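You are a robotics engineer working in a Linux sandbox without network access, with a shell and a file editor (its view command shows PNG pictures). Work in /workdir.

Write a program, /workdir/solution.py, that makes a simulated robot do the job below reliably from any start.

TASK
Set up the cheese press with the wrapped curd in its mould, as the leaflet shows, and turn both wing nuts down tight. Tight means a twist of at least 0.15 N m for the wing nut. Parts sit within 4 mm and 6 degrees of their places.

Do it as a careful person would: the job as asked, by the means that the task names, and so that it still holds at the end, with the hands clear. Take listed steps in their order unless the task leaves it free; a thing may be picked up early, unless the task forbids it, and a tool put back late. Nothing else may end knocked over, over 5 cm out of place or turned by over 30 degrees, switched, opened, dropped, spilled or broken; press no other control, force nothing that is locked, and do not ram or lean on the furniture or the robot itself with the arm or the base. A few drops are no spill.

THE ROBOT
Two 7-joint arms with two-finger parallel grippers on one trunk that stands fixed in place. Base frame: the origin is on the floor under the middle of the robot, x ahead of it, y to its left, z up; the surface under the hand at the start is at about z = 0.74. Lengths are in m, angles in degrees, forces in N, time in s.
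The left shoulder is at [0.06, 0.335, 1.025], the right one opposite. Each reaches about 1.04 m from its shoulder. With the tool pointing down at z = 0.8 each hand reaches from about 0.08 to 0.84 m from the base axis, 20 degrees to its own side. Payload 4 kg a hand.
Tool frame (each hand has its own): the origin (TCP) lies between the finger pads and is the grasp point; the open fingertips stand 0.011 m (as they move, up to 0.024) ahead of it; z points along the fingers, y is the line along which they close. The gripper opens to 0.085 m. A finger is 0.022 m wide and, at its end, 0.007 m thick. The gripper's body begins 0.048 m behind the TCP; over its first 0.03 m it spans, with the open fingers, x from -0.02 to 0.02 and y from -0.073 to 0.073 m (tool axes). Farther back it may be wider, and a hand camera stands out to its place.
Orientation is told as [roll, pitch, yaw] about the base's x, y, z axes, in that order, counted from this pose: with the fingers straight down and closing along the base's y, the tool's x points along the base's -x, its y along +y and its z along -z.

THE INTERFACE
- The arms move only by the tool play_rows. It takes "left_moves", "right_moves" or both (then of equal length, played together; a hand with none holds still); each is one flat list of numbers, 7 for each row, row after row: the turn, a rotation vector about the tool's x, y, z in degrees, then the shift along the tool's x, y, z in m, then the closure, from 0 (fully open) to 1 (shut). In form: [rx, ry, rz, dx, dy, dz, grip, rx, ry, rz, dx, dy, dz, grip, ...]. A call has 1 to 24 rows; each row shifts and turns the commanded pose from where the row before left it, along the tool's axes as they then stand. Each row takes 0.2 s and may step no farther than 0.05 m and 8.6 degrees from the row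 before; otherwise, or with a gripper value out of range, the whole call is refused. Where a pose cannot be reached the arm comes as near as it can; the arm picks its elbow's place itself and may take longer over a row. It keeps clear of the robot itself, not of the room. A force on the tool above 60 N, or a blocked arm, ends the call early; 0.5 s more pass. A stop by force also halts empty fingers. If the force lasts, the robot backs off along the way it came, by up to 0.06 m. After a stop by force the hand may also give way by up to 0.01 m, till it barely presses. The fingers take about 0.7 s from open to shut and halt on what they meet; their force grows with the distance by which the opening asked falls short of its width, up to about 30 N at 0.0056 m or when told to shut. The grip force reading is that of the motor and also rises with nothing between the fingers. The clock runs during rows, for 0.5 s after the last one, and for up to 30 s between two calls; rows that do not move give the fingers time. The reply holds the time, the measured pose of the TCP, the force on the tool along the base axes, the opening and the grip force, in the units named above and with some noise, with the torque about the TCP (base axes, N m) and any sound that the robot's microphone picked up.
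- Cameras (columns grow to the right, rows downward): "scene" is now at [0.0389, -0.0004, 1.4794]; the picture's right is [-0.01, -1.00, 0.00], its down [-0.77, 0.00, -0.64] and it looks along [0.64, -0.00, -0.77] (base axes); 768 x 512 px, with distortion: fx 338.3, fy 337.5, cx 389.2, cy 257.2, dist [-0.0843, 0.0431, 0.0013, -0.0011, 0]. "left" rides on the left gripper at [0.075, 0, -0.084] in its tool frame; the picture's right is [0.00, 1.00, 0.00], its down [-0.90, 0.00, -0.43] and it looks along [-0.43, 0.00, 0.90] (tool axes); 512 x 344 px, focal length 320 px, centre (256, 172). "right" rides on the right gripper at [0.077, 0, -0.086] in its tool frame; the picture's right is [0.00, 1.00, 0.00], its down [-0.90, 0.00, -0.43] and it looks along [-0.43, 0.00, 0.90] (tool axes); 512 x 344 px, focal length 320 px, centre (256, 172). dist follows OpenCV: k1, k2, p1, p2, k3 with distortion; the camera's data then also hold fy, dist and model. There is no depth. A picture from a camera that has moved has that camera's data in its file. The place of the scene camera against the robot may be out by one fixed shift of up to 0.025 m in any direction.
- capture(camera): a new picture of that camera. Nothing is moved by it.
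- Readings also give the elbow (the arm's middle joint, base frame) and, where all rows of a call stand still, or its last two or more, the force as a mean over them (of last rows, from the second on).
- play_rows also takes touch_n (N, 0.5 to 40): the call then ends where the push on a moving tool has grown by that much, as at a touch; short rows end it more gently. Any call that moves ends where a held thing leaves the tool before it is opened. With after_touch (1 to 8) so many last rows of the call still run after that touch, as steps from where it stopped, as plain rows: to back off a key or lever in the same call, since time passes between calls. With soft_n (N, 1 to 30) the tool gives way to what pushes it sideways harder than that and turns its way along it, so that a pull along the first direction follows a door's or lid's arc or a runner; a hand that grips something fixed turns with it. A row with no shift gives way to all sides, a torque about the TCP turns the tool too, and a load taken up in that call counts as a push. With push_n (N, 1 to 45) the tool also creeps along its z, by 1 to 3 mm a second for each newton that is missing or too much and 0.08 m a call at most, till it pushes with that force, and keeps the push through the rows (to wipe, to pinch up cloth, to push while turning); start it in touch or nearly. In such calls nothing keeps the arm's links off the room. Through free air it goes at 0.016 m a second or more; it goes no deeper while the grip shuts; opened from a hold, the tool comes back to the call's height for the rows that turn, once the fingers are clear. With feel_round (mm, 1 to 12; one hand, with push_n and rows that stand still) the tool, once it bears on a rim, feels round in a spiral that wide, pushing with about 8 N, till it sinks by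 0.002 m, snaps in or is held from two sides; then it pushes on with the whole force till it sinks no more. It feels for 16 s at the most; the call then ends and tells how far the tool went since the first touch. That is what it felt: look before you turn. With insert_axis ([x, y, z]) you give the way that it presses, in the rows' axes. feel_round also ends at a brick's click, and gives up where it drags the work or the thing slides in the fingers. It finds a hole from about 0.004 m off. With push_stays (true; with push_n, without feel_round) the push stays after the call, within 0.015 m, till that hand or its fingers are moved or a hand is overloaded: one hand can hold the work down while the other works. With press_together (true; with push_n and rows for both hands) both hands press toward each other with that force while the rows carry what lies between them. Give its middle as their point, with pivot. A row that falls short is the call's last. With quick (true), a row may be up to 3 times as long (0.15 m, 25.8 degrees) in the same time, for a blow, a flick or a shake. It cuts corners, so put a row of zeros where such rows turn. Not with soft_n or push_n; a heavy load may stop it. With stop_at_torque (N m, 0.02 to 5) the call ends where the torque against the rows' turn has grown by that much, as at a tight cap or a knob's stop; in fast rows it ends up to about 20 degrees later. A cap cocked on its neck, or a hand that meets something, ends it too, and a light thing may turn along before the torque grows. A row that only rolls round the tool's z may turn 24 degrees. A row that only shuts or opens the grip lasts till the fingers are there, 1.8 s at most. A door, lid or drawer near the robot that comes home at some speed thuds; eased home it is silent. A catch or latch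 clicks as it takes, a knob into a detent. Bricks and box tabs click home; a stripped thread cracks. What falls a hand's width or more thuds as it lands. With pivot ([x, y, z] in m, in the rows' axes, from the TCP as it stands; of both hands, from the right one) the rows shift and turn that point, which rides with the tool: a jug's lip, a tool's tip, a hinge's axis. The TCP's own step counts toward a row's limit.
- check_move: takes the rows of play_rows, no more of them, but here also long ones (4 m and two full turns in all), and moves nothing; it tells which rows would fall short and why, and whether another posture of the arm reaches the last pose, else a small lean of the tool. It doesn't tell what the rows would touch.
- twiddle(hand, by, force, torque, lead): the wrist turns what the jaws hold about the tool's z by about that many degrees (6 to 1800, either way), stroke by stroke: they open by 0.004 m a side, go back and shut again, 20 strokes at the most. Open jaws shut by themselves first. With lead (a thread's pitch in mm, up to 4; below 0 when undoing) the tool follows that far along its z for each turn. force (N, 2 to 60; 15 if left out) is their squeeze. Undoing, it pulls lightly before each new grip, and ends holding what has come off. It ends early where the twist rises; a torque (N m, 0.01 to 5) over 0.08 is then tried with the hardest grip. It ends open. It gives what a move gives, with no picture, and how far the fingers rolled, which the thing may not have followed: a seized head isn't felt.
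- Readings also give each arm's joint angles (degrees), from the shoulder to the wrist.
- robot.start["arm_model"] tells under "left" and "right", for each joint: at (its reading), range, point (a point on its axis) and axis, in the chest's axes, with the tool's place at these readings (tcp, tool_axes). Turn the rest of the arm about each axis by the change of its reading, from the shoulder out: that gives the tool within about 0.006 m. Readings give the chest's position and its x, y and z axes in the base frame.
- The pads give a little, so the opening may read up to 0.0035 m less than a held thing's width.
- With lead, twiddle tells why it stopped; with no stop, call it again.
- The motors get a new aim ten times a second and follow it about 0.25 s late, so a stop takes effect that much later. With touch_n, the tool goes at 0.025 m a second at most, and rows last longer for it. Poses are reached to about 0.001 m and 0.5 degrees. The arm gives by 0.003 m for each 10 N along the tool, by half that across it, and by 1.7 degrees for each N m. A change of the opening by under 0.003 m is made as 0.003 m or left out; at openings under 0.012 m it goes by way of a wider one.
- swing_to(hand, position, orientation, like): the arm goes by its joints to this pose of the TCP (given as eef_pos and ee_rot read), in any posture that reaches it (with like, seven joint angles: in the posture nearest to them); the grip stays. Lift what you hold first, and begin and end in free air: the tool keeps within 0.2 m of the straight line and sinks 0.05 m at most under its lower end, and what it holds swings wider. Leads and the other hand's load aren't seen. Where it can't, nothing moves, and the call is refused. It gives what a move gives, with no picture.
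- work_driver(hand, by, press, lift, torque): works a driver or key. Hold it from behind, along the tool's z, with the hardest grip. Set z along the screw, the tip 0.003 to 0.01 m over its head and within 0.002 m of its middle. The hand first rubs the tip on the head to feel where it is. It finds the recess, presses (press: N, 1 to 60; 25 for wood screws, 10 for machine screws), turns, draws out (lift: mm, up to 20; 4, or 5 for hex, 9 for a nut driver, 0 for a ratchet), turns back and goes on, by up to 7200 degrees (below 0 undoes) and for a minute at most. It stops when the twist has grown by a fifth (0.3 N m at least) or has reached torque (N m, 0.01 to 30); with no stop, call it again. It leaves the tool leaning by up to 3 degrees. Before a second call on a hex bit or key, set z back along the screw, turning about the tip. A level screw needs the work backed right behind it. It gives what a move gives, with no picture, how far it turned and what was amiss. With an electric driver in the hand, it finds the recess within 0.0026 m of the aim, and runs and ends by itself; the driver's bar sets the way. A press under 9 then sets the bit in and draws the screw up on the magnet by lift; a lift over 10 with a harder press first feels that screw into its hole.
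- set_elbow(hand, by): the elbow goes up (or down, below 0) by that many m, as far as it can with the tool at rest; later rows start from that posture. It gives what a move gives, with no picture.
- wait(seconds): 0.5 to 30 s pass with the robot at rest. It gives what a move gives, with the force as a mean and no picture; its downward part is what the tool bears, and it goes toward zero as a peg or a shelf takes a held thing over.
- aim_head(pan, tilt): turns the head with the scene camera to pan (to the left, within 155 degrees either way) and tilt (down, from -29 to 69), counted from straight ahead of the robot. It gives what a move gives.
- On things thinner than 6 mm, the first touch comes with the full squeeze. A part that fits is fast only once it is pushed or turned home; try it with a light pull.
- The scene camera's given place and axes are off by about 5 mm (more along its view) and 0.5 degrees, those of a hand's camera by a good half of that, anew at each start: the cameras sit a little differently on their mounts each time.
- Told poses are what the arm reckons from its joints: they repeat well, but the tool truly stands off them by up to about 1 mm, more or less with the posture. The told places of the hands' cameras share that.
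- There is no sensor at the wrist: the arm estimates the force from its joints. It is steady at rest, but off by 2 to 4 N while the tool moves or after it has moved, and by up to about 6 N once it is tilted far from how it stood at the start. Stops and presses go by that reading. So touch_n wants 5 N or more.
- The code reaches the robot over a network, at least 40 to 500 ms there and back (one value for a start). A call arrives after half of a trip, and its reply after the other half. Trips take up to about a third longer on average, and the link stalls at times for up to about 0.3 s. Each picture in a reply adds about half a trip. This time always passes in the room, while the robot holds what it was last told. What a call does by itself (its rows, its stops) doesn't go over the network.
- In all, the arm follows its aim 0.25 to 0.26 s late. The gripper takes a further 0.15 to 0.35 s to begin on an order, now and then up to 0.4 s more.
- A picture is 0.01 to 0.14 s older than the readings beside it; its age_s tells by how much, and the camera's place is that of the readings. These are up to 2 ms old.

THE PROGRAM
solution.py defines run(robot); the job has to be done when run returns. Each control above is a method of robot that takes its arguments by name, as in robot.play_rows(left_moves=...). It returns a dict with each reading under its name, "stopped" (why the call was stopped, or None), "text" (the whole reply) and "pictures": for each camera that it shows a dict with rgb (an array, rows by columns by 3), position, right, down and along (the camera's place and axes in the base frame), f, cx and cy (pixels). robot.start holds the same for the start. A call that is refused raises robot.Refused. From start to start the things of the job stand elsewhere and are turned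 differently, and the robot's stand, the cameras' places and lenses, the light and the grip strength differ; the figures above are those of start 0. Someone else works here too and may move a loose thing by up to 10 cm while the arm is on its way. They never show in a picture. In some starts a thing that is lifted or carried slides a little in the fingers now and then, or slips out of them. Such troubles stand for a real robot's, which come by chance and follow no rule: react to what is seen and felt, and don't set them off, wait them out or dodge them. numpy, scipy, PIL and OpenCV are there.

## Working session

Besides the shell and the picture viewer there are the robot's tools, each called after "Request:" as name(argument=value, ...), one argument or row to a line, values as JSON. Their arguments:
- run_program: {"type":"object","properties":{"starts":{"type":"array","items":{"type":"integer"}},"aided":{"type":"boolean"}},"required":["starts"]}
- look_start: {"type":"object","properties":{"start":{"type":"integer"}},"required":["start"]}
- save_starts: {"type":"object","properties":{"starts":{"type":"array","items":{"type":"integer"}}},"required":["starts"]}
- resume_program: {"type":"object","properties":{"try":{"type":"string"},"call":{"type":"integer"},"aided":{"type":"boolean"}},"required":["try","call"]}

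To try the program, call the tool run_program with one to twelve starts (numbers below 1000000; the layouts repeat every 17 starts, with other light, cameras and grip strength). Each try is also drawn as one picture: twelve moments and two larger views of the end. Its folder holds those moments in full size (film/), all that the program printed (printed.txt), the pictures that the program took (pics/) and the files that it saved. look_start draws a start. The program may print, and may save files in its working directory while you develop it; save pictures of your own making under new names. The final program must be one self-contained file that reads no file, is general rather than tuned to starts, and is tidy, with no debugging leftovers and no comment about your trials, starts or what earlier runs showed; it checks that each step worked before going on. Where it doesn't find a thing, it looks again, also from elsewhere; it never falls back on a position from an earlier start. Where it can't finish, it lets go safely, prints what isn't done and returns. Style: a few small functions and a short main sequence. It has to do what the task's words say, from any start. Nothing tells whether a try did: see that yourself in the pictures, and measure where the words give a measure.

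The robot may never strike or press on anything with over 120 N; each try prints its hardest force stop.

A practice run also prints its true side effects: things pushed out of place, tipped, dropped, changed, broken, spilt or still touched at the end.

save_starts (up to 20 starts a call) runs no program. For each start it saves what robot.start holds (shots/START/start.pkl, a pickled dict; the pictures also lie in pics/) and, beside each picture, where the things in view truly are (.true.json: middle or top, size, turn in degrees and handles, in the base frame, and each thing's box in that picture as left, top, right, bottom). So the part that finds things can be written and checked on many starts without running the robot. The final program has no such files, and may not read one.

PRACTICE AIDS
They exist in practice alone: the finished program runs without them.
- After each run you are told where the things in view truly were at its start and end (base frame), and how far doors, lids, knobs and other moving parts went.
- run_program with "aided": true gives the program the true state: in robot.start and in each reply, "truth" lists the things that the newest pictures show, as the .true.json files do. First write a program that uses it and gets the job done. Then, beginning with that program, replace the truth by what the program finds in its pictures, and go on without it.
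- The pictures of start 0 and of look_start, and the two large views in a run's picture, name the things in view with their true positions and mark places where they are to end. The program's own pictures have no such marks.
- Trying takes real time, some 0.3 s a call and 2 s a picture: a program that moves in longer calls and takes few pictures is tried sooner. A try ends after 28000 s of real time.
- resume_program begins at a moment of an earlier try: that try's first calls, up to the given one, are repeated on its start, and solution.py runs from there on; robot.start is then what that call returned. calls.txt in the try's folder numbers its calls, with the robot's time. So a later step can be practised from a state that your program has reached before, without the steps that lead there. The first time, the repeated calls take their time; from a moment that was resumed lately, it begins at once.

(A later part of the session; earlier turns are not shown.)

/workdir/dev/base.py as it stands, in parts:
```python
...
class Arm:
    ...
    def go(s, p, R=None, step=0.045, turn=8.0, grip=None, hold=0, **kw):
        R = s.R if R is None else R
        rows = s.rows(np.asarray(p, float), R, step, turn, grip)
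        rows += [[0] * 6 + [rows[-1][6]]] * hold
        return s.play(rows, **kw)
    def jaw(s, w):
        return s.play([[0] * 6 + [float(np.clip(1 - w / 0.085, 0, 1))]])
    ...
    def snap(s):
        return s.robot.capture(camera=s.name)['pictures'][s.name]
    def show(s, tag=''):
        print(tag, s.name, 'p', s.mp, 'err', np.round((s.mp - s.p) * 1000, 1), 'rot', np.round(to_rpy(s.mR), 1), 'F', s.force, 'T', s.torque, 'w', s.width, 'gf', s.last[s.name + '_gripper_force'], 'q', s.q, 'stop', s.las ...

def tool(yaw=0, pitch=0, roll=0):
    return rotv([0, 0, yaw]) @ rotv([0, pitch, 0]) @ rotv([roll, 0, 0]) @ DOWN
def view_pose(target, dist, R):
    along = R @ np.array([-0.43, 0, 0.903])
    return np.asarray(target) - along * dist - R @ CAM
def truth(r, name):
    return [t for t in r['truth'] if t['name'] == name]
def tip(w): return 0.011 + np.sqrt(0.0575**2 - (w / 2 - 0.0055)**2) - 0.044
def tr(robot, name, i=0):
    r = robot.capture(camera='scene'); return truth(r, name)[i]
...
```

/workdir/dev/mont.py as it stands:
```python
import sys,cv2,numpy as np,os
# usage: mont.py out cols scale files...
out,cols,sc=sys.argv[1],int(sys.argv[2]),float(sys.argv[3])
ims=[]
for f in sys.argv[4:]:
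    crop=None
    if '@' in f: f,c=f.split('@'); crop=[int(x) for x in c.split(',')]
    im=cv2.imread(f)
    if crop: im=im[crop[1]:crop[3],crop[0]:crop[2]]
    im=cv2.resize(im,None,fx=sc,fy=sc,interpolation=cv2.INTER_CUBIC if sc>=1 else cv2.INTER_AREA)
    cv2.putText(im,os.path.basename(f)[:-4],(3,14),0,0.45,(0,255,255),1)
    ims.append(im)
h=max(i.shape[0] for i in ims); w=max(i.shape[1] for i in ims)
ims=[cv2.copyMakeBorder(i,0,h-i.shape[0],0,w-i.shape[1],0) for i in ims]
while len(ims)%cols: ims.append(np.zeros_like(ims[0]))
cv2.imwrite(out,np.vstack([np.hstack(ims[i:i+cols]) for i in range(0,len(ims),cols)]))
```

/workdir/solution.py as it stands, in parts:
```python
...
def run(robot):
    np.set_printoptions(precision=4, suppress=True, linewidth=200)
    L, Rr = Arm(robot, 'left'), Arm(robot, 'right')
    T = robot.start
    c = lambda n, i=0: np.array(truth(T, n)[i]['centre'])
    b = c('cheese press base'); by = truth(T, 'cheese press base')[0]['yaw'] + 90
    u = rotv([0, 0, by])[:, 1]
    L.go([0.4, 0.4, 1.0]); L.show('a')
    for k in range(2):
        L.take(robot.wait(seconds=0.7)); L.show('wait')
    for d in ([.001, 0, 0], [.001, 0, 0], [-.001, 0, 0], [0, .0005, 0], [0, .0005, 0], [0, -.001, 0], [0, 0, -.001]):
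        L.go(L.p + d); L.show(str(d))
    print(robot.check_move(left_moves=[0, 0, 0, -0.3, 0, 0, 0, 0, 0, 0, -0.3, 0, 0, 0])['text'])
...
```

```bash
cd /workdir; cut -c1-330 $(ls -d runs/* | tail -1)/printed.txt | head -28
```

```text
a left p [0.3998 0.4005 1.0002] err [-0.2  0.5  0.2] rot [-0.2 -0.1  0. ] F [ 0.  -1.7  2.4] T [ 0.32 -0.11  0.03] w 0.0851 gf 0.0 q [-59.3  16.3 -59.  105.   14.9  67.1 175.5] stop None t 2.1
wait left p [0.3998 0.4005 1.0001] err [-0.2  0.5  0.1] rot [0. 0. 0.] F [ 0.2 -1.5  2. ] T [ 0.29 -0.09  0.03] w 0.0851 gf 0.1 q [-59.   16.2 -58.8 105.   15.   67.1 175.3] stop None t 3.6
wait left p [0.3997 0.4005 1.0001] err [-0.3  0.5  0.1] rot [0. 0. 0.] F [ 0.1 -1.6  2.1] T [ 0.3  -0.09  0.01] w 0.0851 gf 0.1 q [-59.   16.2 -58.8 105.   15.   67.1 175.3] stop None t 5.0
[0.001, 0, 0] left p [0.4007 0.4005 1.0003] err [-0.3  0.5  0.3] rot [0.  0.  0.1] F [-0.4 -0.9  1.7] T [ 0.16 -0.23  0.01] w 0.0851 gf 0.1 q [-60.   17.1 -60.7 104.8  16.1  67.4 174. ] stop None t 5.9
[0.001, 0, 0] left p [0.4016 0.4003 1.0001] err [-0.4  0.3  0.1] rot [0. 0. 0.] F [-0.6 -1.   0.8] T [ 0.14 -0.26  0.01] w 0.0851 gf 0.0 q [-60.9  18.  -62.5 104.6  17.2  67.8 172.9] stop None t 6.9
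[-0.001, 0, 0] left p [0.4006 0.4004 1.0003] err [-0.4  0.4  0.3] rot [ 0.  -0.1  0. ] F [ 0.3 -0.3  0.7] T [ 0.09 -0.1   0.05] w 0.0851 gf 0.0 q [-62.2  18.5 -64.5 104.8  18.   68.  171.9] stop None t 7.8
[0, 0.0005, 0] left p [0.4006 0.4007 1.0003] err [-0.4  0.2  0.3] rot [0. 0. 0.] F [ 0.2 -0.9  1.5] T [ 0.14 -0.12  0.05] w 0.0851 gf 0.1 q [-63.   19.2 -66.1 104.7  19.   68.3 170.9] stop None t 8.7
[0, 0.0005, 0] left p [0.4008 0.4016 1.0005] err [-0.2  0.6  0.5] rot [0. 0. 0.] F [-0.3 -1.   1.2] T [ 0.2  -0.23  0.02] w 0.0851 gf 0.1 q [-64.4  20.4 -68.6 104.7  20.4  68.8 169.5] stop None t 9.8
[0, -0.001, 0] left p [0.401  0.4007 1.0003] err [0.  0.7 0.3] rot [0. 0. 0.] F [-0.6 -0.2  1.3] T [ 0.12 -0.28  0.  ] w 0.0851 gf 0.2 q [-64.8  21.1 -69.8 104.7  21.2  69.1 168.4] stop None t 10.7
[0, 0, -0.001] left p [0.4009 0.4009 0.9992] err [-0.1  0.9  0.2] rot [0. 0. 0.] F [-0.7  0.6  1.5] T [ 0.06 -0.3   0.02] w 0.0851 gf 0.0 q [-65.6  22.2 -71.9 104.8  22.6  69.5 166.8] stop None t 11.6
left hand would fall short: row 2 (row 2: joint 7 at its end (1 is at the shoulder); short by 0.276 m and 0.0 degrees; no clear posture reaches the last pose from here)
{'stopped': None, 'text': 'every row is in reach', 'every row is in reach': '', 'pictures': {}}
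at rod right p [ 0.6365 -0.094   0.8942] err [ 0.5 -0.1 -0.8] rot [0. 0. 3.] F [-0.1 -1.8  0.6] T [0.2  0.02 0.  ] w 0.0337 gf 0.0 q [  2.6  60.2 -55.5  55.7  46.1  82.8 137.1] stop None t 16.3
grip right p [ 0.6367 -0.0959  0.8946] err [ 0.7 -2.  -0.4] rot [-0.1  0.   2.9] F [-0.5 -3.8  1.1] T [-0.01 -0.05  0.05] w 0.0078 gf 30.1 q [  2.5  60.1 -55.4  55.7  46.1  82.9 137.1] stop None t 18.1
lift right p [ 0.6362 -0.0942  0.944 ] err [ 0.2 -0.3 -1. ] rot [0.1 0.1 2.9] F [ 0.3  0.  -6.5] T [-0.7  -0.1  -0.08] w 0.0078 gf 30.6 q [  3.9  57.5 -55.9  50.2  44.2  88.9 139.5] stop None t 20.5
{'name': 'cheese press base', 'centre': [0.633, -0.016, 0.879], 'size': [0.21, 0.13, 0.164], 'yaw': -87.0, 'tilt': 1, 'foot_top_z': [0.796, 0.963]}
carry right p [ 0.3507 -0.0762  0.9449] err [ 0.7 -0.2 -0.1] rot [ 0.   0.1 -0.1] F [ 0.1 -0.9 -7.4] T [-0.54 -0.24  0.  ] w 0.0078 gf 30.2 q [ -4.   32.5 -67.  104.9  32.9  65.2 105.4] stop None t 25.3
{'name': 'cheese press base', 'centre': [0.348, 0.002, 0.88], 'size': [0.21, 0.13, 0.164], 'yaw': -88.0, 'tilt': 1, 'foot_top_z': [0.796, 0.964]}
down right p [ 0.3504 -0.0771  0.886 ] err [0. 0. 0.] rot [ 0.5  0.1 -0.1] F [ 0.8 -1.2 -3.9] T [-0.3 -0.3 -0.2] w 0.0078 gf 30.2 q [ -0.4  36.8 -61.4 110.7  38.9  56.2 100.6] stop stopped in row 2 (right hand): the force on the tool changed by as much as was asked; the commanded pose now lies on the row's line, as far along as 
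{'name': 'cheese press base', 'centre': [0.348, 0.002, 0.822], 'size': [0.21, 0.13, 0.164], 'yaw': -88.0, 'tilt': 0, 'foot_top_z': [0.74, 0.905]}
{'name': 'cheese press base', 'centre': [0.348, 0.002, 0.822], 'size': [0.21, 0.13, 0.164], 'yaw': -88.0, 'tilt': 0, 'foot_top_z': [0.74, 0.904]}
cal left p [0.3032 0.0024 0.9679] err [-0.4  0.4  0.1] rot [0.1 0.  0. ] F [ 0.  -0.1  1.1] T [ 0.13 -0.1  -0.17] w 0.0851 gf 0.1 q [ 13.8  29.4 -58.7  98.5  27.   67.7 100.1] stop None t 38.3
cal left p [0.2493 0.0029 0.9668] err [0.6 0.9 1. ] rot [  0.1 -15.3   0.2] F [ 2.   1.  -0.5] T [ 0.08  0.09 -0.13] w 0.0851 gf 0.0 q [ 30.5  18.2 -51.8 110.7  34.3  60.2  81.1] stop None t 39.9
cal left p [ 0.3177 -0.0504  1.0045] err [0.5 0.9 0.5] rot [-0.2 -0.1 60. ] F [-0.1  0.5  0.8] T [-0.03 -0.07 -0.21] w 0.0851 gf 0.1 q [ 30.9  27.4 -38.7  85.   17.6  73.6  48.5] stop None t 42.8
cal left p [0.35   0.0005 0.9934] err [0.5 1.2 0.1] rot [  0.3  15.  120.2] F [-0.7 -1.1  1.2] T [ 0.16 -0.19 -0.09] w 0.0851 gf 0.1 q [ 23.2  13.2 -27.5 105.5   4.2  48.    8.1] stop None t 45.7
cal left p [0.4261 0.0022 1.0404] err [-0.7  0.2  0.3] rot [  0.   -0.1 179.8] F [-1.6  1.4  0.9] T [-0.19 -0.27 -0.13] w 0.0851 gf 0.0 q [ 34.4  26.4 -11.8  73.9   5.2  80.4 -45.8] stop None t 48.6
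cal left p [0.4343 0.0028 0.9606] err [-0.   0.8  0.6] rot [   0.2  -15.1 -179.9] F [-0.8 -1.5  0.1] T [ 0.35 -0.29 -0.22] w 0.0851 gf 0.0 q [ 28.7  39.1 -13.   69.2  -1.6  84.  -39.5] stop None t 50.3
cal left p [0.3747 0.0484 0.9866] err [0.2 0.5 0.7] rot [   0.1   -0.1 -119.7] F [-0.5  0.8  1.1] T [-0.03 -0.22 -0.07] w 0.0851 gf 0.1 q [  43.    18.6    1.9   95.3   -0.8   66.  -101.1] stop None t 53.1
```

```bash
cd /workdir/dev; python3 - <<'EOF'
s=open('base.py').read()
s=s.replace("    def jaw(s, w):","""    def to(s, p, R=None, tol=0.0004, **kw):
        R = s.R if R is None else R; p = np.asarray(p, float)
        for k in range(3):
            s.p, s.R = s.mp.copy(), s.mR.copy()
            r = s.go(p, R, **kw)
            if r['stopped'] or (np.linalg.norm(s.mp - p) < tol and Rot.from_matrix(s.mR.T @ R).magnitude() < 0.005): break
        return r
    def jaw(s, w):""")
s=s.replace("s.last['stopped'], 't'","str(s.last['stopped'])[:110], 't'")
s+="\nnp.set_printoptions(precision=4, suppress=True, linewidth=200)\nup = np.array([0, 0, 1.0])\n"
s+="def trs(robot, name, i=0):\n    t = tr(robot, name, i); print('   TRUE', name, t['centre'], t['yaw'], t['tilt'], t['foot_top_z']); return t\n"
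open('base.py','w').write(s)
EOF
cat > e4.py <<'EOF'
def run(robot):
    L, Rr = Arm(robot, 'left'), Arm(robot, 'right')
    T = robot.capture(camera='scene')
    c = lambda n, i=0: np.array(truth(T, n)[i]['centre'])
    b = c('cheese press base'); by = truth(T, 'cheese press base')[0]['yaw'] + 90
    def place(A, xy, z_from, z_to, R, tag, high=0.99):
        A.go([A.p[0], A.p[1], high]); 
        A.go([xy[0], xy[1], high], R); A.snap()
        A.to([xy[0], xy[1], z_from], R); A.show(tag + ' over'); A.snap()
        r = A.go([xy[0], xy[1], z_to], touch_n=6); A.show(tag + ' down'); A.snap()
    d = c('drip dish'); R = tool(by + 90); yv = np.array([-np.cos(np.radians(by)), -np.sin(np.radians(by)), 0])
    g = d + 0.0525 * yv
    L.go([g[0], g[1], 0.95], R, grip=0.75); L.to([g[0], g[1], 0.84]); L.snap(); L.go([g[0], g[1], 0.7545 + 0.0244], touch_n=6); L.show('dish at')
    L.jaw(0); L.show('dish grip'); L.snap()
    g2 = b + 0.0525 * yv
    place(L, g2, 0.815, 0.78, R, 'dish', 0.96)
    L.jaw(0.02); L.go(L.p + 0.06 * up); L.snap(); L.go([L.p[0], L.p[1], 0.97]); L.go([0.4, 0.35, 1.0], tool(45), grip=0)
    trs(robot, 'drip dish')
    m = c('cheese mould'); R = tool(by - 45)
    Rr.go([m[0], m[1], 0.96], R); Rr.to([m[0], m[1], 0.87]); Rr.snap(); Rr.to([m[0], m[1], 0.815 - 0.025 + tip(0.059)])
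    Rr.jaw(0.055); Rr.show('mould grip'); Rr.snap()
    place(Rr, b, 0.865, 0.81, R, 'mould')
    Rr.jaw(0.07); Rr.go([b[0], b[1], 0.90]); Rr.snap(); Rr.go([b[0], b[1], 0.98])
    trs(robot, 'cheese mould')
    m = c('wrapped curd')
    Rr.go([m[0], m[1], 0.97], R, grip=0); Rr.to([m[0], m[1], 0.84]); Rr.snap(); Rr.to([m[0], m[1], 0.789 - 0.012 + tip(0.049)])
    for w in (0.0545, 0.051, 0.0478):
        Rr.jaw(w); Rr.show('curd grip %.4f' % w)
    Rr.snap()
    place(Rr, b, 0.895, 0.84, R, 'curd')
    Rr.jaw(0.06); print(Rr.last['text'][-300:]); Rr.go([b[0], b[1], 0.90]); Rr.snap(); Rr.go([b[0], b[1], 0.98]); Rr.go([0.4, -0.35, 1.0], grip=0)
    trs(robot, 'wrapped curd')
    m = c('wooden follower'); R = tool(by + 45)
    L.go([m[0], m[1], 0.96], R, grip=0.5); L.to([m[0], m[1], 0.85]); L.snap(); L.to([m[0], m[1], 0.789 - 0.016 + tip(0.014)])
    L.jaw(0.0); L.show('follower grip'); L.snap()
    place(L, b, 0.895, 0.84, R, 'follower')
    L.jaw(0.03); L.go([b[0], b[1], 0.91]); L.snap(); L.go([b[0], b[1], 0.98])
    trs(robot, 'wooden follower')
    m = c('push block')
    L.go([m[0], m[1], 0.96], R, grip=0.2); L.to([m[0], m[1], 0.85]); L.snap(); L.to([m[0], m[1], 0.783 - 0.018 + tip(0.04)])
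    L.jaw(0.035); L.show('block grip'); L.snap()
    place(L, b, 0.905, 0.84, R, 'block')
    L.jaw(0.05); L.go([b[0], b[1], 0.93]); L.snap(); L.go([b[0], b[1], 0.98])
    trs(robot, 'push block')
    t = trs(robot, 'pressing bar'); m = np.array(t['centre']); R = tool(t['yaw'] + 180); g = m + 0.015 * R[:, 0]
    L.go([g[0], g[1], 0.96], R, grip=0.4); L.to([g[0], g[1], 0.85]); L.snap(); L.to([g[0], g[1], 0.761 + tip(0.032)])
    L.jaw(0.0); L.show('bar grip'); L.snap()
    t = trs(robot, 'cheese press base'); R = tool(t['yaw'] + 180); g = np.array(t['centre']) + 0.015 * R[:, 0]
    place(L, g, 0.94, 0.87, R, 'bar', 0.96)
EOF
cat base.py e4.py > ../solution.py
```

```text
(no output)
```

Request:
resume_program(
  try="005_start0",
  call=67,
  aided=true,
)

```text
start 0: the program ran to its end; ended at 267 s after 137 calls; force stops 0; side effects: press bar is still touched; picture: runs/006_start0/film.png
truly, at the start (base frame, m): cheese press base middle [0.632, -0.018, 0.831], turned -87.0 degrees; drip dish middle [0.63, 0.207, 0.758], turned -87.0 degrees; cheese mould middle [0.662, -0.192, 0.782], turned -87.0 degrees; wrapped curd middle [0.495, -0.312, 0.769], turned -176.0 degrees; wooden follower middle [0.468, 0.231, 0.769], turned -164.0 degrees; push block middle [0.473, 0.105, 0.766], turned -175.0 degrees; pressing bar middle [0.518, -0.025, 0.768], turned -87.0 degrees; wing nut middle [0.494, -0.175, 0.758], turned 42.0 degrees; wing nut middle [0.637, -0.291, 0.758], turned -81.0 degrees; teal t-shirt middle [0.608, -0.589, 0.775], its own corners (two of the hem, then the upper outer ends) [[0.633, -0.649, 0.741], [0.586, -0.599, 0.741], [0.619, -0.483, 0.741], [0.648, -0.565, 0.741]], the middle of its top edge [0.63, -0.573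, 0.817], 17% lying open; cheese press parts board middle [0.603, -0.02, 0.749], turned -87.0 degrees
truly, at the end (base frame, m): cheese press base middle [0.348, 0.002, 0.822], turned -88.0 degrees; drip dish middle [0.347, 0.002, 0.775], turned -86.0 degrees; cheese mould middle [0.439, 0.051, 0.782], turned -73.0 degrees; wrapped curd middle [0.504, -0.306, 0.769], turned 178.0 degrees; wooden follower middle [0.349, 0.0, 0.796], turned -165.0 degrees; push block middle [0.349, 0.0, 0.807], turned -179.0 degrees; pressing bar middle [0.347, 0.002, 0.852], turned -88.0 degrees; wing nut middle [0.492, -0.177, 0.758], turned 42.0 degrees; wing nut middle [0.638, -0.293, 0.758], turned -81.0 degrees; cheese press parts board middle [0.603, -0.02, 0.749], turned -87.0 degrees; teal t-shirt middle [0.608, -0.589, 0.775], its own corners (two of the hem, then the upper outer ends) [[0.633, -0.649, 0.741], [0.586, -0.599, 0.741], [0.619, -0.483, 0.741], [0.648, -0.565, 0.741]], the middle of its top edge [0.63, -0.573, 0.817], 17% lying open
w l t 180.3
 0.0
right_joint angles: [17.8, 40.8, -49.0, 102.5, 37.8, 54.4, 53.6]
right_elbow: [0.321, -0.2541, 1.346]
right joints allow a turn about the tool's z of: [320.0, -150.0]
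chest position: [-0.0, 0.0, 1.0248]
chest axes: [[1.0, 0.0, 0.0], [0.0, 1.0, 0.0], [0.0, 0.0, 1.0]]
head pan, tilt: [-0.3, 50.4]
   TRUE wrapped curd [0.504, -0.306, 0.769] 178.0 0 [0.749, 0.789]
follower grip left p [0.4679 0.2316 0.7976] err [-0.1  0.6  0.1] rot [-0.1 -0.1 46.9] F [ 0.7 -1.   0.7] T [ 0.16 -0.04 -0.14] w 0.0159 gf 29.5 q [-12.   42.2 -38.  109.6  38.6  41.6  84.1] stop None t 199.2
follower over left p [0.3476 0.0019 0.8959] err [-0.4 -0.1  0.9] rot [ 0.2  0.2 47.4] F [0.9 0.1 0.6] T [ 0.02 -0.02 -0.21] w 0.0159 gf 29.4 q [ 18.3  35.1 -46.  100.2  29.   57.5  57.3] stop None t 206.9
follower down left p [0.3477 0.0018 0.8402] err [-0.3 -0.2  0.2] rot [ 0.2  0.2 47.3] F [ 0.2 -0.9  1.8] T [ 0.16 -0.17  0.05] w 0.0159 gf 29.4 q [ 21.3  39.8 -41.8 104.   33.8  49.6  53.5] stop None t 210.2
   TRUE wooden follower [0.347, 0.002, 0.796] -165.0 0 [0.776, 0.816]
block grip left p [0.4737 0.105  0.7871] err [ 0.7  0.  -0.5] rot [-0.   0.3 46.9] F [0.3 0.2 1.3] T [-0.02 -0.14 -0.17] w 0.0392 gf 17.1 q [  4.6  47.9 -38.1  99.5  38.8  46.5  71.8] stop None t 226.6
block over left p [0.3476 0.0025 0.905 ] err [-0.4  0.5  0. ] rot [-0.3  0.2 47. ] F [-0.8  0.3  1.4] T [ 0.04 -0.23  0.03] w 0.0392 gf 17.1 q [ 17.8  34.  -46.5 100.   28.4  58.1  58.2] stop None t 234.8
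block down left p [0.3474 0.002  0.8402] err [-0.6  0.   0.2] rot [-0.2  0.2 47. ] F [ 0.4 -0.6  1.9] T [ 0.21 -0.01 -0.11] w 0.0392 gf 16.8 q [ 20.6  39.8 -42.7 104.5  34.7  49.3  52.9] stop None t 238.4
   TRUE push block [0.349, 0.0, 0.807] -179.0 0 [0.79, 0.824]
   TRUE pressing bar [0.521, -0.016, 0.768] -82.0 0 [0.759, 0.777]
bar grip left p [ 0.5231 -0.0314  0.7854] err [ 0.  -0.5  0.9] rot [ 0.1  0.1 98.2] F [ 1.  -1.5  0. ] T [ 0.36  0.06 -0.16] w 0.0318 gf 30.2 q [ 23.9  56.2 -28.2  72.9  27.6  57.5  25.6] stop None t 253.8
   TRUE cheese press base [0.348, 0.002, 0.822] -88.0 0 [0.74, 0.904]
bar over left p [ 0.3481 -0.0137  0.9394] err [-0.4 -0.7 -0.6] rot [ 0.3 -0.1 92.2] F [ 0.4 -0.7  0. ] T [ 0.14  0.07 -0.12] w 0.0318 gf 29.9 q [ 24.9  30.1 -37.6  94.1  19.8  63.   19.9] stop None t 263.1
bar down left p [ 0.3481 -0.0136  0.8693] err [-0.4 -0.6 -0.7] rot [ 0.2 -0.1 92.2] F [ 3.  -0.5  1. ] T [ 0.13  0.08 -0.05] w 0.0318 gf 29.8 q [ 27.4  35.4 -34.1 100.   24.1  52.2  16.2] stop None t 266.9
```

```bash
cd /workdir; ls runs;  cut -c1-330 $(ls -d runs/* | tail -1)/printed.txt | head -28; ls $(ls -d runs/* | tail -1)/pics/*.png | xargs -n1 basename | tr '\n' ' '
```

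```text
002_start7
003_start0
004_start0
005_start0
006_start0
dish at left p [0.577  0.2052 0.7782] err [-0.5  0.  -0.7] rot [-0.1  0.  92. ] F [0.6 0.5 1.6] T [ 0.09  0.07 -0.08] w 0.0211 gf 0.2 q [ -2.6  51.2 -28.2  87.   29.2  49.1  52. ] stop None t 103.9
dish grip left p [0.5771 0.2054 0.7781] err [-0.4  0.2 -0.8] rot [-0.1  0.  92. ] F [0.7 0.4 1.5] T [ 0.04  0.06 -0.08] w 0.0044 gf 27.9 q [ -2.7  51.2 -28.2  87.   29.3  49.1  52. ] stop None t 105.4
dish over left p [0.2961 0.0005 0.8148] err [ 0.6  0.3 -0.2] rot [ 0.1 -0.1 92.4] F [-0.4  0.  -1.3] T [ 0.13  0.08 -0.1 ] w 0.0044 gf 27.2 q [ 32.2  36.8 -31.8 111.6  29.4  39.9   5.6] stop None t 115.4
dish down left p [0.296  0.0002 0.7951] err [0. 0. 0.] rot [ 0.   0.  92.4] F [-1.  -0.3 -0.2] T [ 0.12 -0.11 -0.09] w 0.0044 gf 27.5 q [ 33.8  38.8 -29.7 112.6  31.4  36.7   3.8] stop stopped in row 1 (left hand): the force on the tool changed by as much as was asked; the commanded pose now li t 117.7
   TRUE drip dish [0.347, 0.002, 0.775] -86.0 0 [0.766, 0.784]
mould grip right p [ 0.6622 -0.1927  0.8096] err [ 0.2 -0.7  0.3] rot [ -0.2  -0.3 -43.4] F [-0.2 -0.7  1.4] T [ 0.12 -0.07  0.  ] w 0.0585 gf 17.3 q [ -6.1  62.9 -47.   63.2  44.1  70.5  98.7] stop None t 138.2
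mould over right p [0.3482 0.0019 0.8647] err [ 0.2 -0.1 -0.3] rot [ -0.1   0.2 -42.9] F [1.1 0.2 0.3] T [-0.12 -0.06 -0.09] w 0.0585 gf 17.2 q [ 16.6  40.8 -51.  101.9  37.5  56.   54.2] stop None t 144.8
mould down right p [0.3478 0.0023 0.8304] err [0. 0. 0.] rot [ -0.1   0.1 -43. ] F [ 0.  -1.1  1.2] T [-0.05  0.   -0.12] w 0.0585 gf 17.9 q [ 18.5  43.7 -47.9 103.9  40.7  51.5  51.6] stop stopped in row 2 (right hand): the force on the tool changed by as much as was asked; the commanded pose now l t 147.6
   TRUE cheese mould [0.348, 0.003, 0.803] -86.0 0 [0.77, 0.836]
curd grip 0.0545 right p [ 0.4947 -0.3123  0.7981] err [-0.3 -0.3 -0.2] rot [ -0.3  -0.3 -43. ] F [ 0.9 -0.1  0.6] T [-0.06  0.12 -0.07] w 0.0544 gf 0.0 q [-27.5  47.1 -47.2 106.4  46.8  48.2  92.9] stop None t 164.1
curd grip 0.0510 right p [ 0.4947 -0.3122  0.7981] err [-0.3 -0.2 -0.2] rot [ -0.3  -0.3 -43. ] F [ 0.9 -0.2  0.6] T [-0.06  0.12 -0.06] w 0.0511 gf 0.1 q [-27.5  47.1 -47.2 106.4  46.8  48.2  92.9] stop None t 165.5
curd grip 0.0478 right p [ 0.4947 -0.3122  0.7981] err [-0.3 -0.2 -0.2] rot [ -0.3  -0.3 -43. ] F [1.2 0.  0.6] T [-0.04  0.13 -0.05] w 0.0485 gf 0.3 q [-27.5  47.1 -47.2 106.4  46.8  48.2  92.9] stop None t 166.9
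curd over right p [0.3483 0.0025 0.8952] err [0.3 0.5 0.2] rot [  0.2  -0.3 -43.3] F [-0.4 -1.3  1. ] T [ 0.22 -0.39 -0.06] w 0.0485 gf 0.0 q [ 16.   37.8 -52.2  99.8  34.5  59.6  56.2] stop None t 177.2
curd down right p [0.3489 0.0024 0.857 ] err [0. 0. 0.] rot [  0.1  -0.2 -43.3] F [ 0.5 -0.9  0.4] T [ 0.02 -0.12 -0.08] w 0.0485 gf 0.6 q [ 17.8  40.9 -49.1 102.4  37.7  54.5  53.6] stop stopped in row 2 (right hand): the force on the tool changed by as much as was asked; the commanded pose now l t 180.3
 0.0
right_joint angles: [17.8, 40.8, -49.0, 102.5, 37.8, 54.4, 53.6]
right_elbow: [0.321, -0.2541, 1.346]
right joints allow a turn about the tool's z of: [320.0, -150.0]
chest position: [-0.0, 0.0, 1.0248]
chest axes: [[1.0, 0.0, 0.0], [0.0, 1.0, 0.0], [0.0, 0.0, 1.0]]
head pan, tilt: [-0.3, 50.4]
   TRUE wrapped curd [0.504, -0.306, 0.769] 178.0 0 [0.749, 0.789]
follower grip left p [0.4679 0.2316 0.7976] err [-0.1  0.6  0.1] rot [-0.1 -0.1 46.9] F [ 0.7 -1.   0.7] T [ 0.16 -0.04 -0.14] w 0.0159 gf 29.5 q [-12.   42.2 -38.  109.6  38.6  41.6  84.1] stop None t 199.2
follower over left p [0.3476 0.0019 0.8959] err [-0.4 -0.1  0.9] rot [ 0.2  0.2 47.4] F [0.9 0.1 0.6] T [ 0.02 -0.02 -0.21] w 0.0159 gf 29.4 q [ 18.3  35.1 -46.  100.2  29.   57.5  57.3] stop None t 206.9
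follower down left p [0.3477 0.0018 0.8402] err [-0.3 -0.2  0.2] rot [ 0.2  0.2 47.3] F [ 0.2 -0.9  1.8] T [ 0.16 -0.17  0.05] w 0.0159 gf 29.4 q [ 21.3  39.8 -41.8 104.   33.8  49.6  53.5] stop None t 210.2
   TRUE wooden follower [0.347, 0.002, 0.796] -165.0 0 [0.776, 0.816]
block grip left p [0.4737 0.105  0.7871] err [ 0.7  0.  -0.5] rot [-0.   0.3 46.9] F [0.3 0.2 1.3] T [-0.02 -0.14 -0.17] w 0.0392 gf 17.1 q [  4.6  47.9 -38.1  99.5  38.8  46.5  71.8] stop None t 226.6
block over left p [0.3476 0.0025 0.905 ] err [-0.4  0.5  0. ] rot [-0.3  0.2 47. ] F [-0.8  0.3  1.4] T [ 0.04 -0.23  0.03] w 0.0392 gf 17.1 q [ 17.8  34.  -46.5 100.   28.4  58.1  58.2] stop None t 234.8
083_scene.png 086_left.png 090_left.png 094_left.png 098_left.png 101_left.png 104_left.png 108_scene.png 113_right.png 119_right.png 123_right.png 125_right.png 127_right.png 131_right.png 133_scene.png 138_right.png 146_right.png 150_right.png 154_right.png 157_right.png 160_right.png 163_scene.png 168_left.png 173_left.png 176_left.png 180_left.png 183_left.png 186_left.png 188_scene.png 193_left.png 199_left.png 202_left.png 206_left.png 208_left.png 212_left.png 214_scene.png 215_scene.png 220_left.png 223_left.png 224_scene.png 227_left.png 231_left.png 233_left.png 
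```

```bash
cd /workdir; P=runs/006_start0/pics; python3 dev/mont.py /tmp/b.png 4 0.75 $P/090_left.png $P/098_left.png $P/101_left.png $P/104_left.png $P/119_right.png $P/125_right.png $P/131_right.png $P/146_right.png $P/154_right.png $P/157_right.png $P/160_right.png $P/173_left.png $P/180_left.png $P/199_left.png $P/223_left.png $P/231_left.png; ls runs/006_start0/film; grep -n "" runs/006_start0/calls.txt | sed -n '100,135p' | tr '\n' ';'
```

```text
00_0s.png
01_18s.png
02_46s.png
03_65s.png
04_88s.png
05_111s.png
06_127s.png
07_152s.png
08_180s.png
09_210s.png
10_244s.png
11_267s.png
100:100 140.4 s play_rows;101:101 142.9 s play_rows;102:102 143.2 s capture;103:103 144.8 s play_rows;104:104 145.0 s capture;105:105 147.6 s play_rows;106:106 147.8 s capture;107:107 149.3 s play_rows;108:108 150.5 s play_rows;109:109 150.8 s capture;110:110 152.0 s play_rows;111:111 152.3 s capture;112:112 155.5 s play_rows;113:113 157.7 s play_rows;114:114 158.6 s play_rows;115:115 159.5 s play_rows;116:116 159.8 s capture;117:117 160.8 s play_rows;118:118 161.8 s play_rows;119:119 162.7 s play_rows;120:120 164.1 s play_rows;121:121 165.5 s play_rows;122:122 166.9 s play_rows;123:123 167.2 s capture;124:124 169.8 s play_rows;125:125 172.8 s play_rows;126:126 173.1 s capture;127:127 175.3 s play_rows;128:128 176.2 s play_rows;129:129 177.2 s play_rows;130:130 177.4 s capture;131:131 180.3 s play_rows;132:132 180.7 s capture;133:133 182.1 s play_rows;134:134 183.2 s play_rows;135:135 183.4 s capture;
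```

View /tmp/b.png

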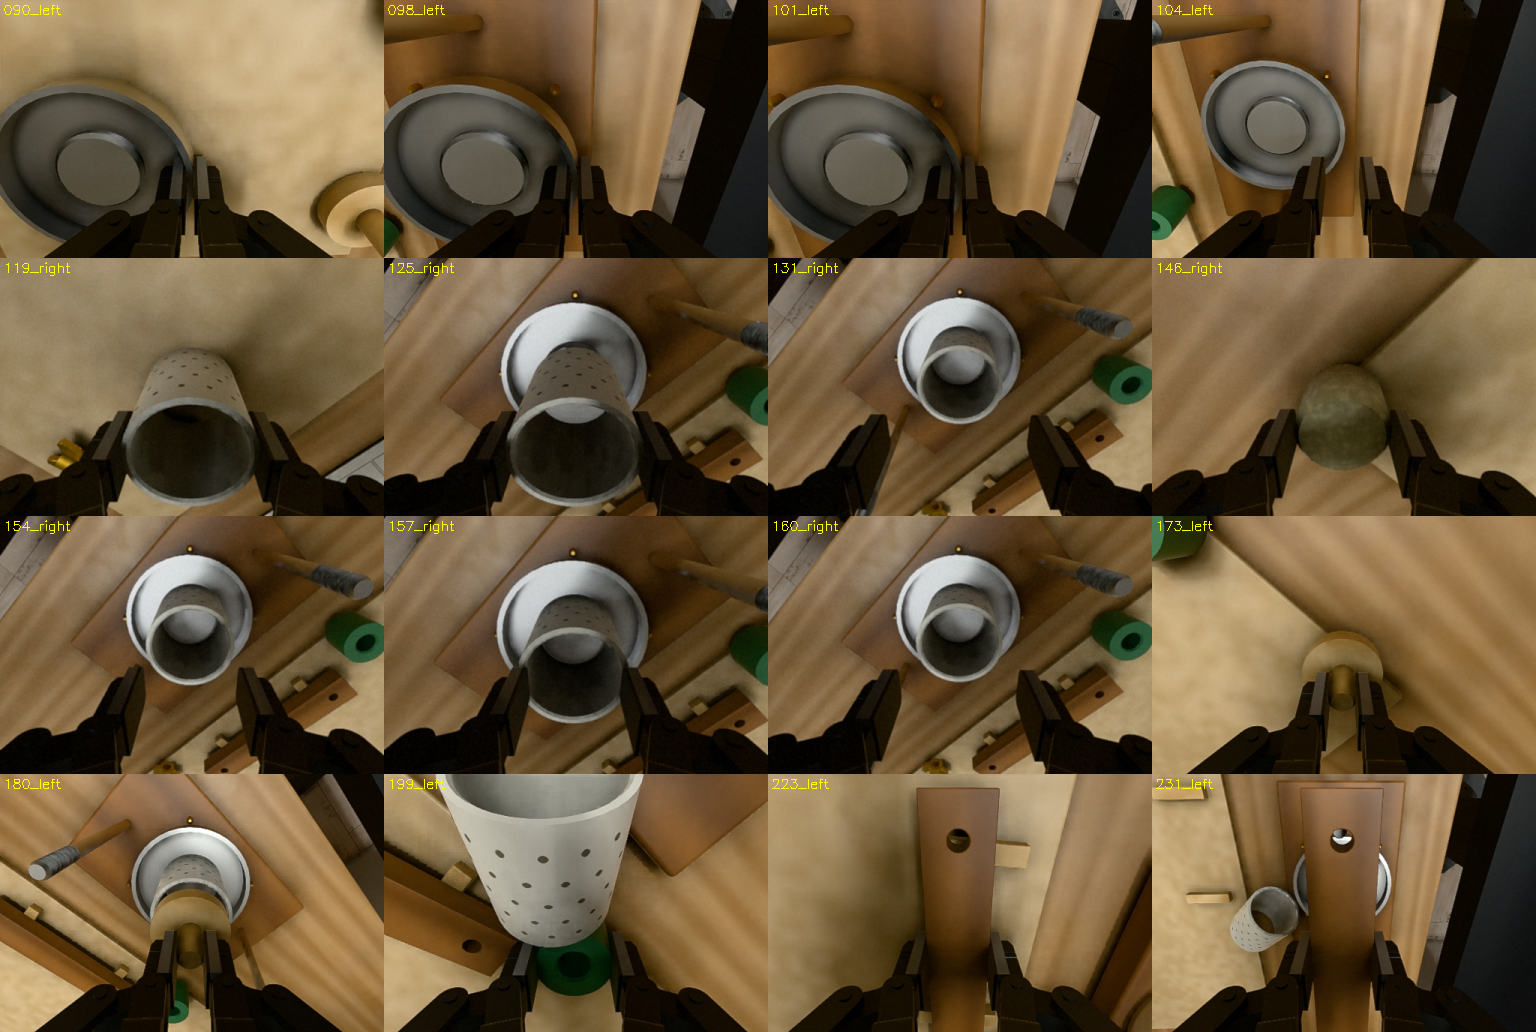

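```bash
cd /workdir/dev
cat > e5.py <<'EOF'
def run(robot):
    L, Rr = Arm(robot, 'left'), Arm(robot, 'right')
    T = robot.capture(camera='scene')
    c = lambda n, i=0: np.array(truth(T, n)[i]['centre'])
    b = c('cheese press base'); by = truth(T, 'cheese press base')[0]['yaw'] + 90
    def place(A, xy, z_from, z_to, R, tag, high=0.99):
        A.go([A.p[0], A.p[1], high]); 
        A.go([xy[0], xy[1], high], R); A.snap()
        A.to([xy[0], xy[1], z_from], R, tol=.0007); A.show(tag + ' over'); A.snap()
        r = A.go([xy[0], xy[1], z_to], touch_n=6); A.show(tag + ' down'); A.snap()
    m = c('wrapped curd'); R = tool(by - 45)
    Rr.go([m[0], m[1], 0.97], R, grip=0)
    R2 = tool(-60, -40); Rr.go(view_pose(m, 0.17, R2) + 0.01 * up, R2); Rr.snap(); Rr.go([m[0], m[1], 0.86], R)
    Rr.to([m[0], m[1], 0.789 - 0.017 + tip(0.049)])
    for w in (0.0485, 0.0475, 0.0465, 0.0455):
        Rr.jaw(0.054); Rr.jaw(w); Rr.show('curd grip %.4f' % w)
        if Rr.last['right_gripper_force'] > 3: break
    Rr.snap()
    Rr.go(Rr.p + 0.03 * up); trs(robot, 'wrapped curd'); Rr.show('lifted')
    place(Rr, b, 0.895, 0.84, R, 'curd'); trs(robot, 'wrapped curd')
    Rr.jaw(0.056); Rr.show('open'); print([l for l in Rr.last['text'].split('\n') if 'sound' in l or 'heard' in l]); Rr.go([b[0], b[1], 0.90]); Rr.snap(); Rr.go([b[0], b[1], 0.98]); Rr.go([0.4, -0.35, 1.0], grip=0)
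    trs(robot, 'wrapped curd')
    m = c('wooden follower'); R = tool(by + 45)
    L.go([m[0], m[1], 0.96], R, grip=0.5); L.to([m[0], m[1], 0.85], tol=.001); L.to([m[0], m[1], 0.789 - 0.016 + tip(0.014)])
    L.jaw(0.0); L.show('follower grip'); L.snap()
    place(L, b, 0.895, 0.85, R, 'follower')
    L.jaw(0.024); L.go([b[0], b[1], 0.91]); L.snap(); L.go([b[0], b[1], 0.98])
    trs(robot, 'wooden follower')
    m = c('push block')
    L.go([m[0], m[1], 0.96], R, grip=0.2); L.to([m[0], m[1], 0.85], tol=.001); L.to([m[0], m[1], 0.783 - 0.018 + tip(0.04)])
    L.jaw(0.035); L.show('block grip'); L.snap()
    place(L, b, 0.905, 0.85, R, 'block')
    L.jaw(0.05); L.go([b[0], b[1], 0.93]); L.snap(); L.go([b[0], b[1], 0.98])
    trs(robot, 'push block')
    t = trs(robot, 'pressing bar'); m = np.array(t['centre']); R = tool(t['yaw'] + 180); g = m + 0.015 * R[:, 0]
    L.go([g[0], g[1], 0.96], R, grip=0.4); L.to([g[0], g[1], 0.761 + tip(0.032)])
    L.jaw(0.0); L.show('bar grip'); L.snap()
    t = trs(robot, 'cheese press base'); R = tool(t['yaw'] + 180); g = np.array(t['centre']) + 0.015 * R[:, 0]
    place(L, g, 0.94, 0.87, R, 'bar', 0.96)
    L.jaw(0.045); L.go(L.p + 0.07 * up); L.snap(); trs(robot, 'pressing bar'); L.go([0.4, 0.35, 1.0], grip=0)
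    for n in ('drip dish', 'cheese mould', 'wrapped curd', 'wooden follower', 'push block'):
        try: trs(robot, n)
        except IndexError: print(n, 'unseen')
EOF
cat base.py e5.py > ../solution.py
```

```text
(no output)
```

Request:
resume_program(
  try="006_start0",
  call=111,
  aided=true,
)

```text
start 0: the program ran to its end; ended at 277 s after 107 calls; force stops 0; side effects: none; picture: runs/007_start0/film.png
truly, at the start (base frame, m): cheese press base middle [0.632, -0.018, 0.831], turned -87.0 degrees; drip dish middle [0.63, 0.207, 0.758], turned -87.0 degrees; cheese mould middle [0.662, -0.192, 0.782], turned -87.0 degrees; wrapped curd middle [0.495, -0.312, 0.769], turned -176.0 degrees; wooden follower middle [0.468, 0.231, 0.769], turned -164.0 degrees; push block middle [0.473, 0.105, 0.766], turned -175.0 degrees; pressing bar middle [0.518, -0.025, 0.768], turned -87.0 degrees; wing nut middle [0.494, -0.175, 0.758], turned 42.0 degrees; wing nut middle [0.637, -0.291, 0.758], turned -81.0 degrees; teal t-shirt middle [0.608, -0.589, 0.775], its own corners (two of the hem, then the upper outer ends) [[0.633, -0.649, 0.741], [0.586, -0.599, 0.741], [0.619, -0.483, 0.741], [0.648, -0.565, 0.741]], the middle of its top edge [0.63, -0.573, 0.817], 17% lying open; cheese press parts board middle [0.603, -0.02, 0.749], turned -87.0 degrees
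truly, at the end (base frame, m): cheese press base middle [0.348, 0.002, 0.822], turned -88.0 degrees; drip dish middle [0.347, 0.002, 0.775], turned -86.0 degrees; cheese mould middle [0.348, 0.002, 0.803], turned -87.0 degrees; wooden follower middle [0.348, 0.003, 0.836], turned -165.0 degrees; push block middle [0.348, 0.003, 0.847], turned -175.0 degrees; pressing bar middle [0.348, 0.002, 0.873], turned -88.0 degrees; wing nut middle [0.492, -0.177, 0.758], turned 42.0 degrees; wing nut middle [0.638, -0.293, 0.758], turned -81.0 degrees; teal t-shirt middle [0.608, -0.589, 0.775], its own corners (two of the hem, then the upper outer ends) [[0.633, -0.649, 0.741], [0.586, -0.599, 0.741], [0.619, -0.483, 0.741], [0.648, -0.565, 0.741]], the middle of its top edge [0.63, -0.573, 0.817], 17% lying open
 [ 0.13 -0.27 -0.16] w 0.0159 gf 30.0 q [ 18.5  35.2 -46.  100.4  29.6  57.2  57.2] stop None t 216.3
follower down left p [0.3483 0.0021 0.8645] err [0. 0. 0.] rot [ 0.  0. 47.] F [ 0.1 -0.3  1.9] T [ 0.21 -0.08 -0.16] w 0.0159 gf 30.3 q [ 19.9  37.6 -43.9 102.7  32.   52.9  55.1] stop stopped in row 2 (left hand): the force on the tool changed by as much as was asked; the commanded pose now li t 219.0
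   TRUE wooden follower [0.348, 0.002, 0.836] -164.0 0 [0.816, 0.856]
block grip left p [0.4733 0.1048 0.7872] err [ 0.3 -0.2 -0.4] rot [ 0.4  0.  47. ] F [-1.3 -0.2 -0.1] T [ 0.19 -0.24 -0.12] w 0.0392 gf 17.5 q [  5.2  47.9 -37.8  99.3  38.6  47.   71.6] stop None t 235.0
block over left p [0.3483 0.0025 0.9049] err [ 0.3  0.5 -0.1] rot [-0.1  0.  47. ] F [ 1.  -1.9 -0.5] T [ 0.38  0.11 -0.01] w 0.0392 gf 17.3 q [ 18.1  34.1 -46.3  99.8  28.4  58.4  58.2] stop None t 241.0
block down left p [0.3484 0.0032 0.8679] err [0. 0. 0.] rot [-0.1  0.  47. ] F [ 0.  -0.5  1.6] T [ 0.2  -0.09 -0.02] w 0.0392 gf 17.2 q [ 19.8  37.  -43.7 102.7  31.4  53.   55.7] stop stopped in row 2 (left hand): the force on the tool changed by as much as was asked; the commanded pose now li t 244.0
   TRUE push block [0.348, 0.003, 0.847] -175.0 0 [0.83, 0.864]
   TRUE pressing bar [0.522, -0.027, 0.768] -85.0 0 [0.759, 0.777]
bar grip left p [ 0.5232 -0.0424  0.7848] err [-0.1 -0.5  0.3] rot [-0.4 -0.2 94.9] F [0.5 0.5 0.5] T [-0.07  0.02 -0.13] w 0.0318 gf 29.7 q [ 25.6  56.8 -27.6  71.4  27.7  58.1  28.2] stop None t 257.3
   TRUE cheese press base [0.348, 0.002, 0.822] -88.0 0 [0.74, 0.904]
bar over left p [ 0.3489 -0.0128  0.9401] err [0.4 0.2 0.1] rot [ 0.1 -0.1 92.2] F [-1.1 -0.9 -0.9] T [ 0.07 -0.2  -0.03] w 0.0318 gf 29.8 q [ 25.8  29.6 -36.1  94.2  19.1  62.7  20.6] stop None t 264.3
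bar down left p [ 0.3488 -0.0127  0.8898] err [0. 0. 0.] rot [ 0.1  0.3 92.2] F [ 0.2 -1.1  1.2] T [ 0.23 -0.04 -0.04] w 0.0318 gf 29.7 q [ 26.9  33.2 -34.   99.   21.7  54.4  18.4] stop stopped in row 2 (left hand): the force on the tool changed by as much as was asked; the commanded pose now li t 267.8
   TRUE pressing bar [0.348, 0.002, 0.873] -88.0 0 [0.864, 0.882]
   TRUE drip dish [0.347, 0.002, 0.775] -86.0 0 [0.766, 0.784]
   TRUE cheese mould [0.348, 0.002, 0.803] -87.0 0 [0.77, 0.836]
   TRUE wrapped curd [0.346, 0.001, 0.796] -175.0 0 [0.776, 0.816]
   TRUE wooden follower [0.348, 0.003, 0.836] -165.0 0 [0.816, 0.856]
   TRUE push block [0.348, 0.003, 0.847] -175.0 0 [0.83, 0.864]
```

```bash
cd /workdir; R=$(ls -d runs/* | tail -1); cut -c1-250 $R/printed.txt | sed 's/ q \[[^]]*\]//' | head -22; ls $R/pics/*.png | xargs -n1 basename | tr '\n' ' '; tail -1 $R/calls.txt
```

```text
curd grip 0.0485 right p [ 0.4946 -0.312   0.7931] err [-0.4  0.  -0.2] rot [ -0.1   0.1 -43.4] F [-0.1 -0.7  1.1] T [ 0.09 -0.18 -0.01] w 0.0485 gf 0.1 stop None t 167.5
curd grip 0.0475 right p [ 0.4945 -0.312   0.7932] err [-0.5  0.  -0.1] rot [ -0.1   0.1 -43.4] F [-0.2 -0.7  1.1] T [ 0.1  -0.17 -0.01] w 0.0477 gf 1.3 stop None t 170.0
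curd grip 0.0465 right p [ 0.4949 -0.3119  0.7934] err [-0.1  0.1  0.1] rot [ -0.1   0.1 -43.4] F [-0.4 -1.2  3.5] T [ 0.14 -0.22 -0.03] w 0.0459 gf 2.8 stop None t 173.2
curd grip 0.0455 right p [ 0.4947 -0.312   0.7931] err [-0.3  0.  -0.2] rot [ -0.1   0.1 -43.4] F [ 0.  -1.   2.6] T [ 0.12 -0.15  0.02] w 0.0451 gf 2.8 stop None t 176.0
   TRUE wrapped curd [0.496, -0.311, 0.798] -176.0 0 [0.778, 0.818]
lifted right p [ 0.4952 -0.3115  0.8227] err [ 0.2  0.5 -0.6] rot [ -0.1   0.1 -43.4] F [ 1.2 -0.1 -0.8] T [ 0.09  0.16 -0.19] w 0.0448 gf 1.8 stop None t 177.3
curd over right p [0.3478 0.0023 0.8954] err [-0.2  0.3  0.4] rot [  0.3  -0.3 -42.9] F [ 0.2 -1.3 -1. ] T [ 0.3  -0.22  0.01] w 0.0448 gf 1.9 stop None t 186.6
curd down right p [0.3475 0.0026 0.8577] err [0. 0. 0.] rot [  0.2  -0.3 -42.8] F [ 0.5 -0.7 -0.1] T [-0.09 -0.12 -0.19] w 0.0451 gf 2.1 stop stopped in row 2 (right hand): the force on the tool changed b
   TRUE wrapped curd [0.348, 0.003, 0.833] -175.0 1 [0.812, 0.854]
open right p [0.3478 0.0025 0.8576] err [ 0.3 -0.1 -0.1] rot [  0.2  -0.3 -42.9] F [ 0.5 -1.   0.6] T [-0.07 -0.13 -0.18] w 0.0555 gf 0.1 stop None t 191.7
[]
   TRUE wrapped curd [0.346, 0.001, 0.796] -175.0 0 [0.776, 0.816]
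follower grip left p [0.4677 0.2294 0.7981] err [-0.3 -1.6  0.6] rot [-0.2  0.3 46.9] F [ 0.2 -0.1  1.3] T [ 0.19 -0.13 -0.06] w 0.0159 gf 29.3 stop None t 208.8
follower over left p [0.3483 0.0017 0.8945] err [ 0.3 -0.3 -0.5] rot [ 0.  0. 47.] F [-1.  -0.4  2.1] T [ 0.13 -0.27 -0.16] w 0.0159 gf 30.0 stop None t 216.3
follower down left p [0.3483 0.0021 0.8645] err [0. 0. 0.] rot [ 0.  0. 47.] F [ 0.1 -0.3  1.9] T [ 0.21 -0.08 -0.16] w 0.0159 gf 30.3 stop stopped in row 2 (left hand): the force on the tool changed by a
   TRUE wooden follower [0.348, 0.002, 0.836] -164.0 0 [0.816, 0.856]
block grip left p [0.4733 0.1048 0.7872] err [ 0.3 -0.2 -0.4] rot [ 0.4  0.  47. ] F [-1.3 -0.2 -0.1] T [ 0.19 -0.24 -0.12] w 0.0392 gf 17.5 stop None t 235.0
block over left p [0.3483 0.0025 0.9049] err [ 0.3  0.5 -0.1] rot [-0.1  0.  47. ] F [ 1.  -1.9 -0.5] T [ 0.38  0.11 -0.01] w 0.0392 gf 17.3 stop None t 241.0
block down left p [0.3484 0.0032 0.8679] err [0. 0. 0.] rot [-0.1  0.  47. ] F [ 0.  -0.5  1.6] T [ 0.2  -0.09 -0.02] w 0.0392 gf 17.2 stop stopped in row 2 (left hand): the force on the tool changed by a
   TRUE push block [0.348, 0.003, 0.847] -175.0 0 [0.83, 0.864]
   TRUE pressing bar [0.522, -0.027, 0.768] -85.0 0 [0.759, 0.777]
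bar grip left p [ 0.5232 -0.0424  0.7848] err [-0.1 -0.5  0.3] rot [-0.4 -0.2 94.9] F [0.5 0.5 0.5] T [-0.07  0.02 -0.13] w 0.0318 gf 29.7 stop None t 257.3
135_scene.png 136_scene.png 139_right.png 154_right.png 156_scene.png 159_right.png 163_right.png 166_right.png 167_scene.png 170_right.png 173_scene.png 183_left.png 186_left.png 190_left.png 192_left.png 196_left.png 198_scene.png 207_left.png 211_left.png 214_left.png 216_left.png 219_left.png 221_scene.png 222_scene.png 228_left.png 229_scene.png 232_left.png 236_left.png 238_left.png 241_left.png 242_scene.png 244_scene.png 245_scene.png 246_scene.png 247_scene.png 248_scene.png 218 276.6 s capture
```

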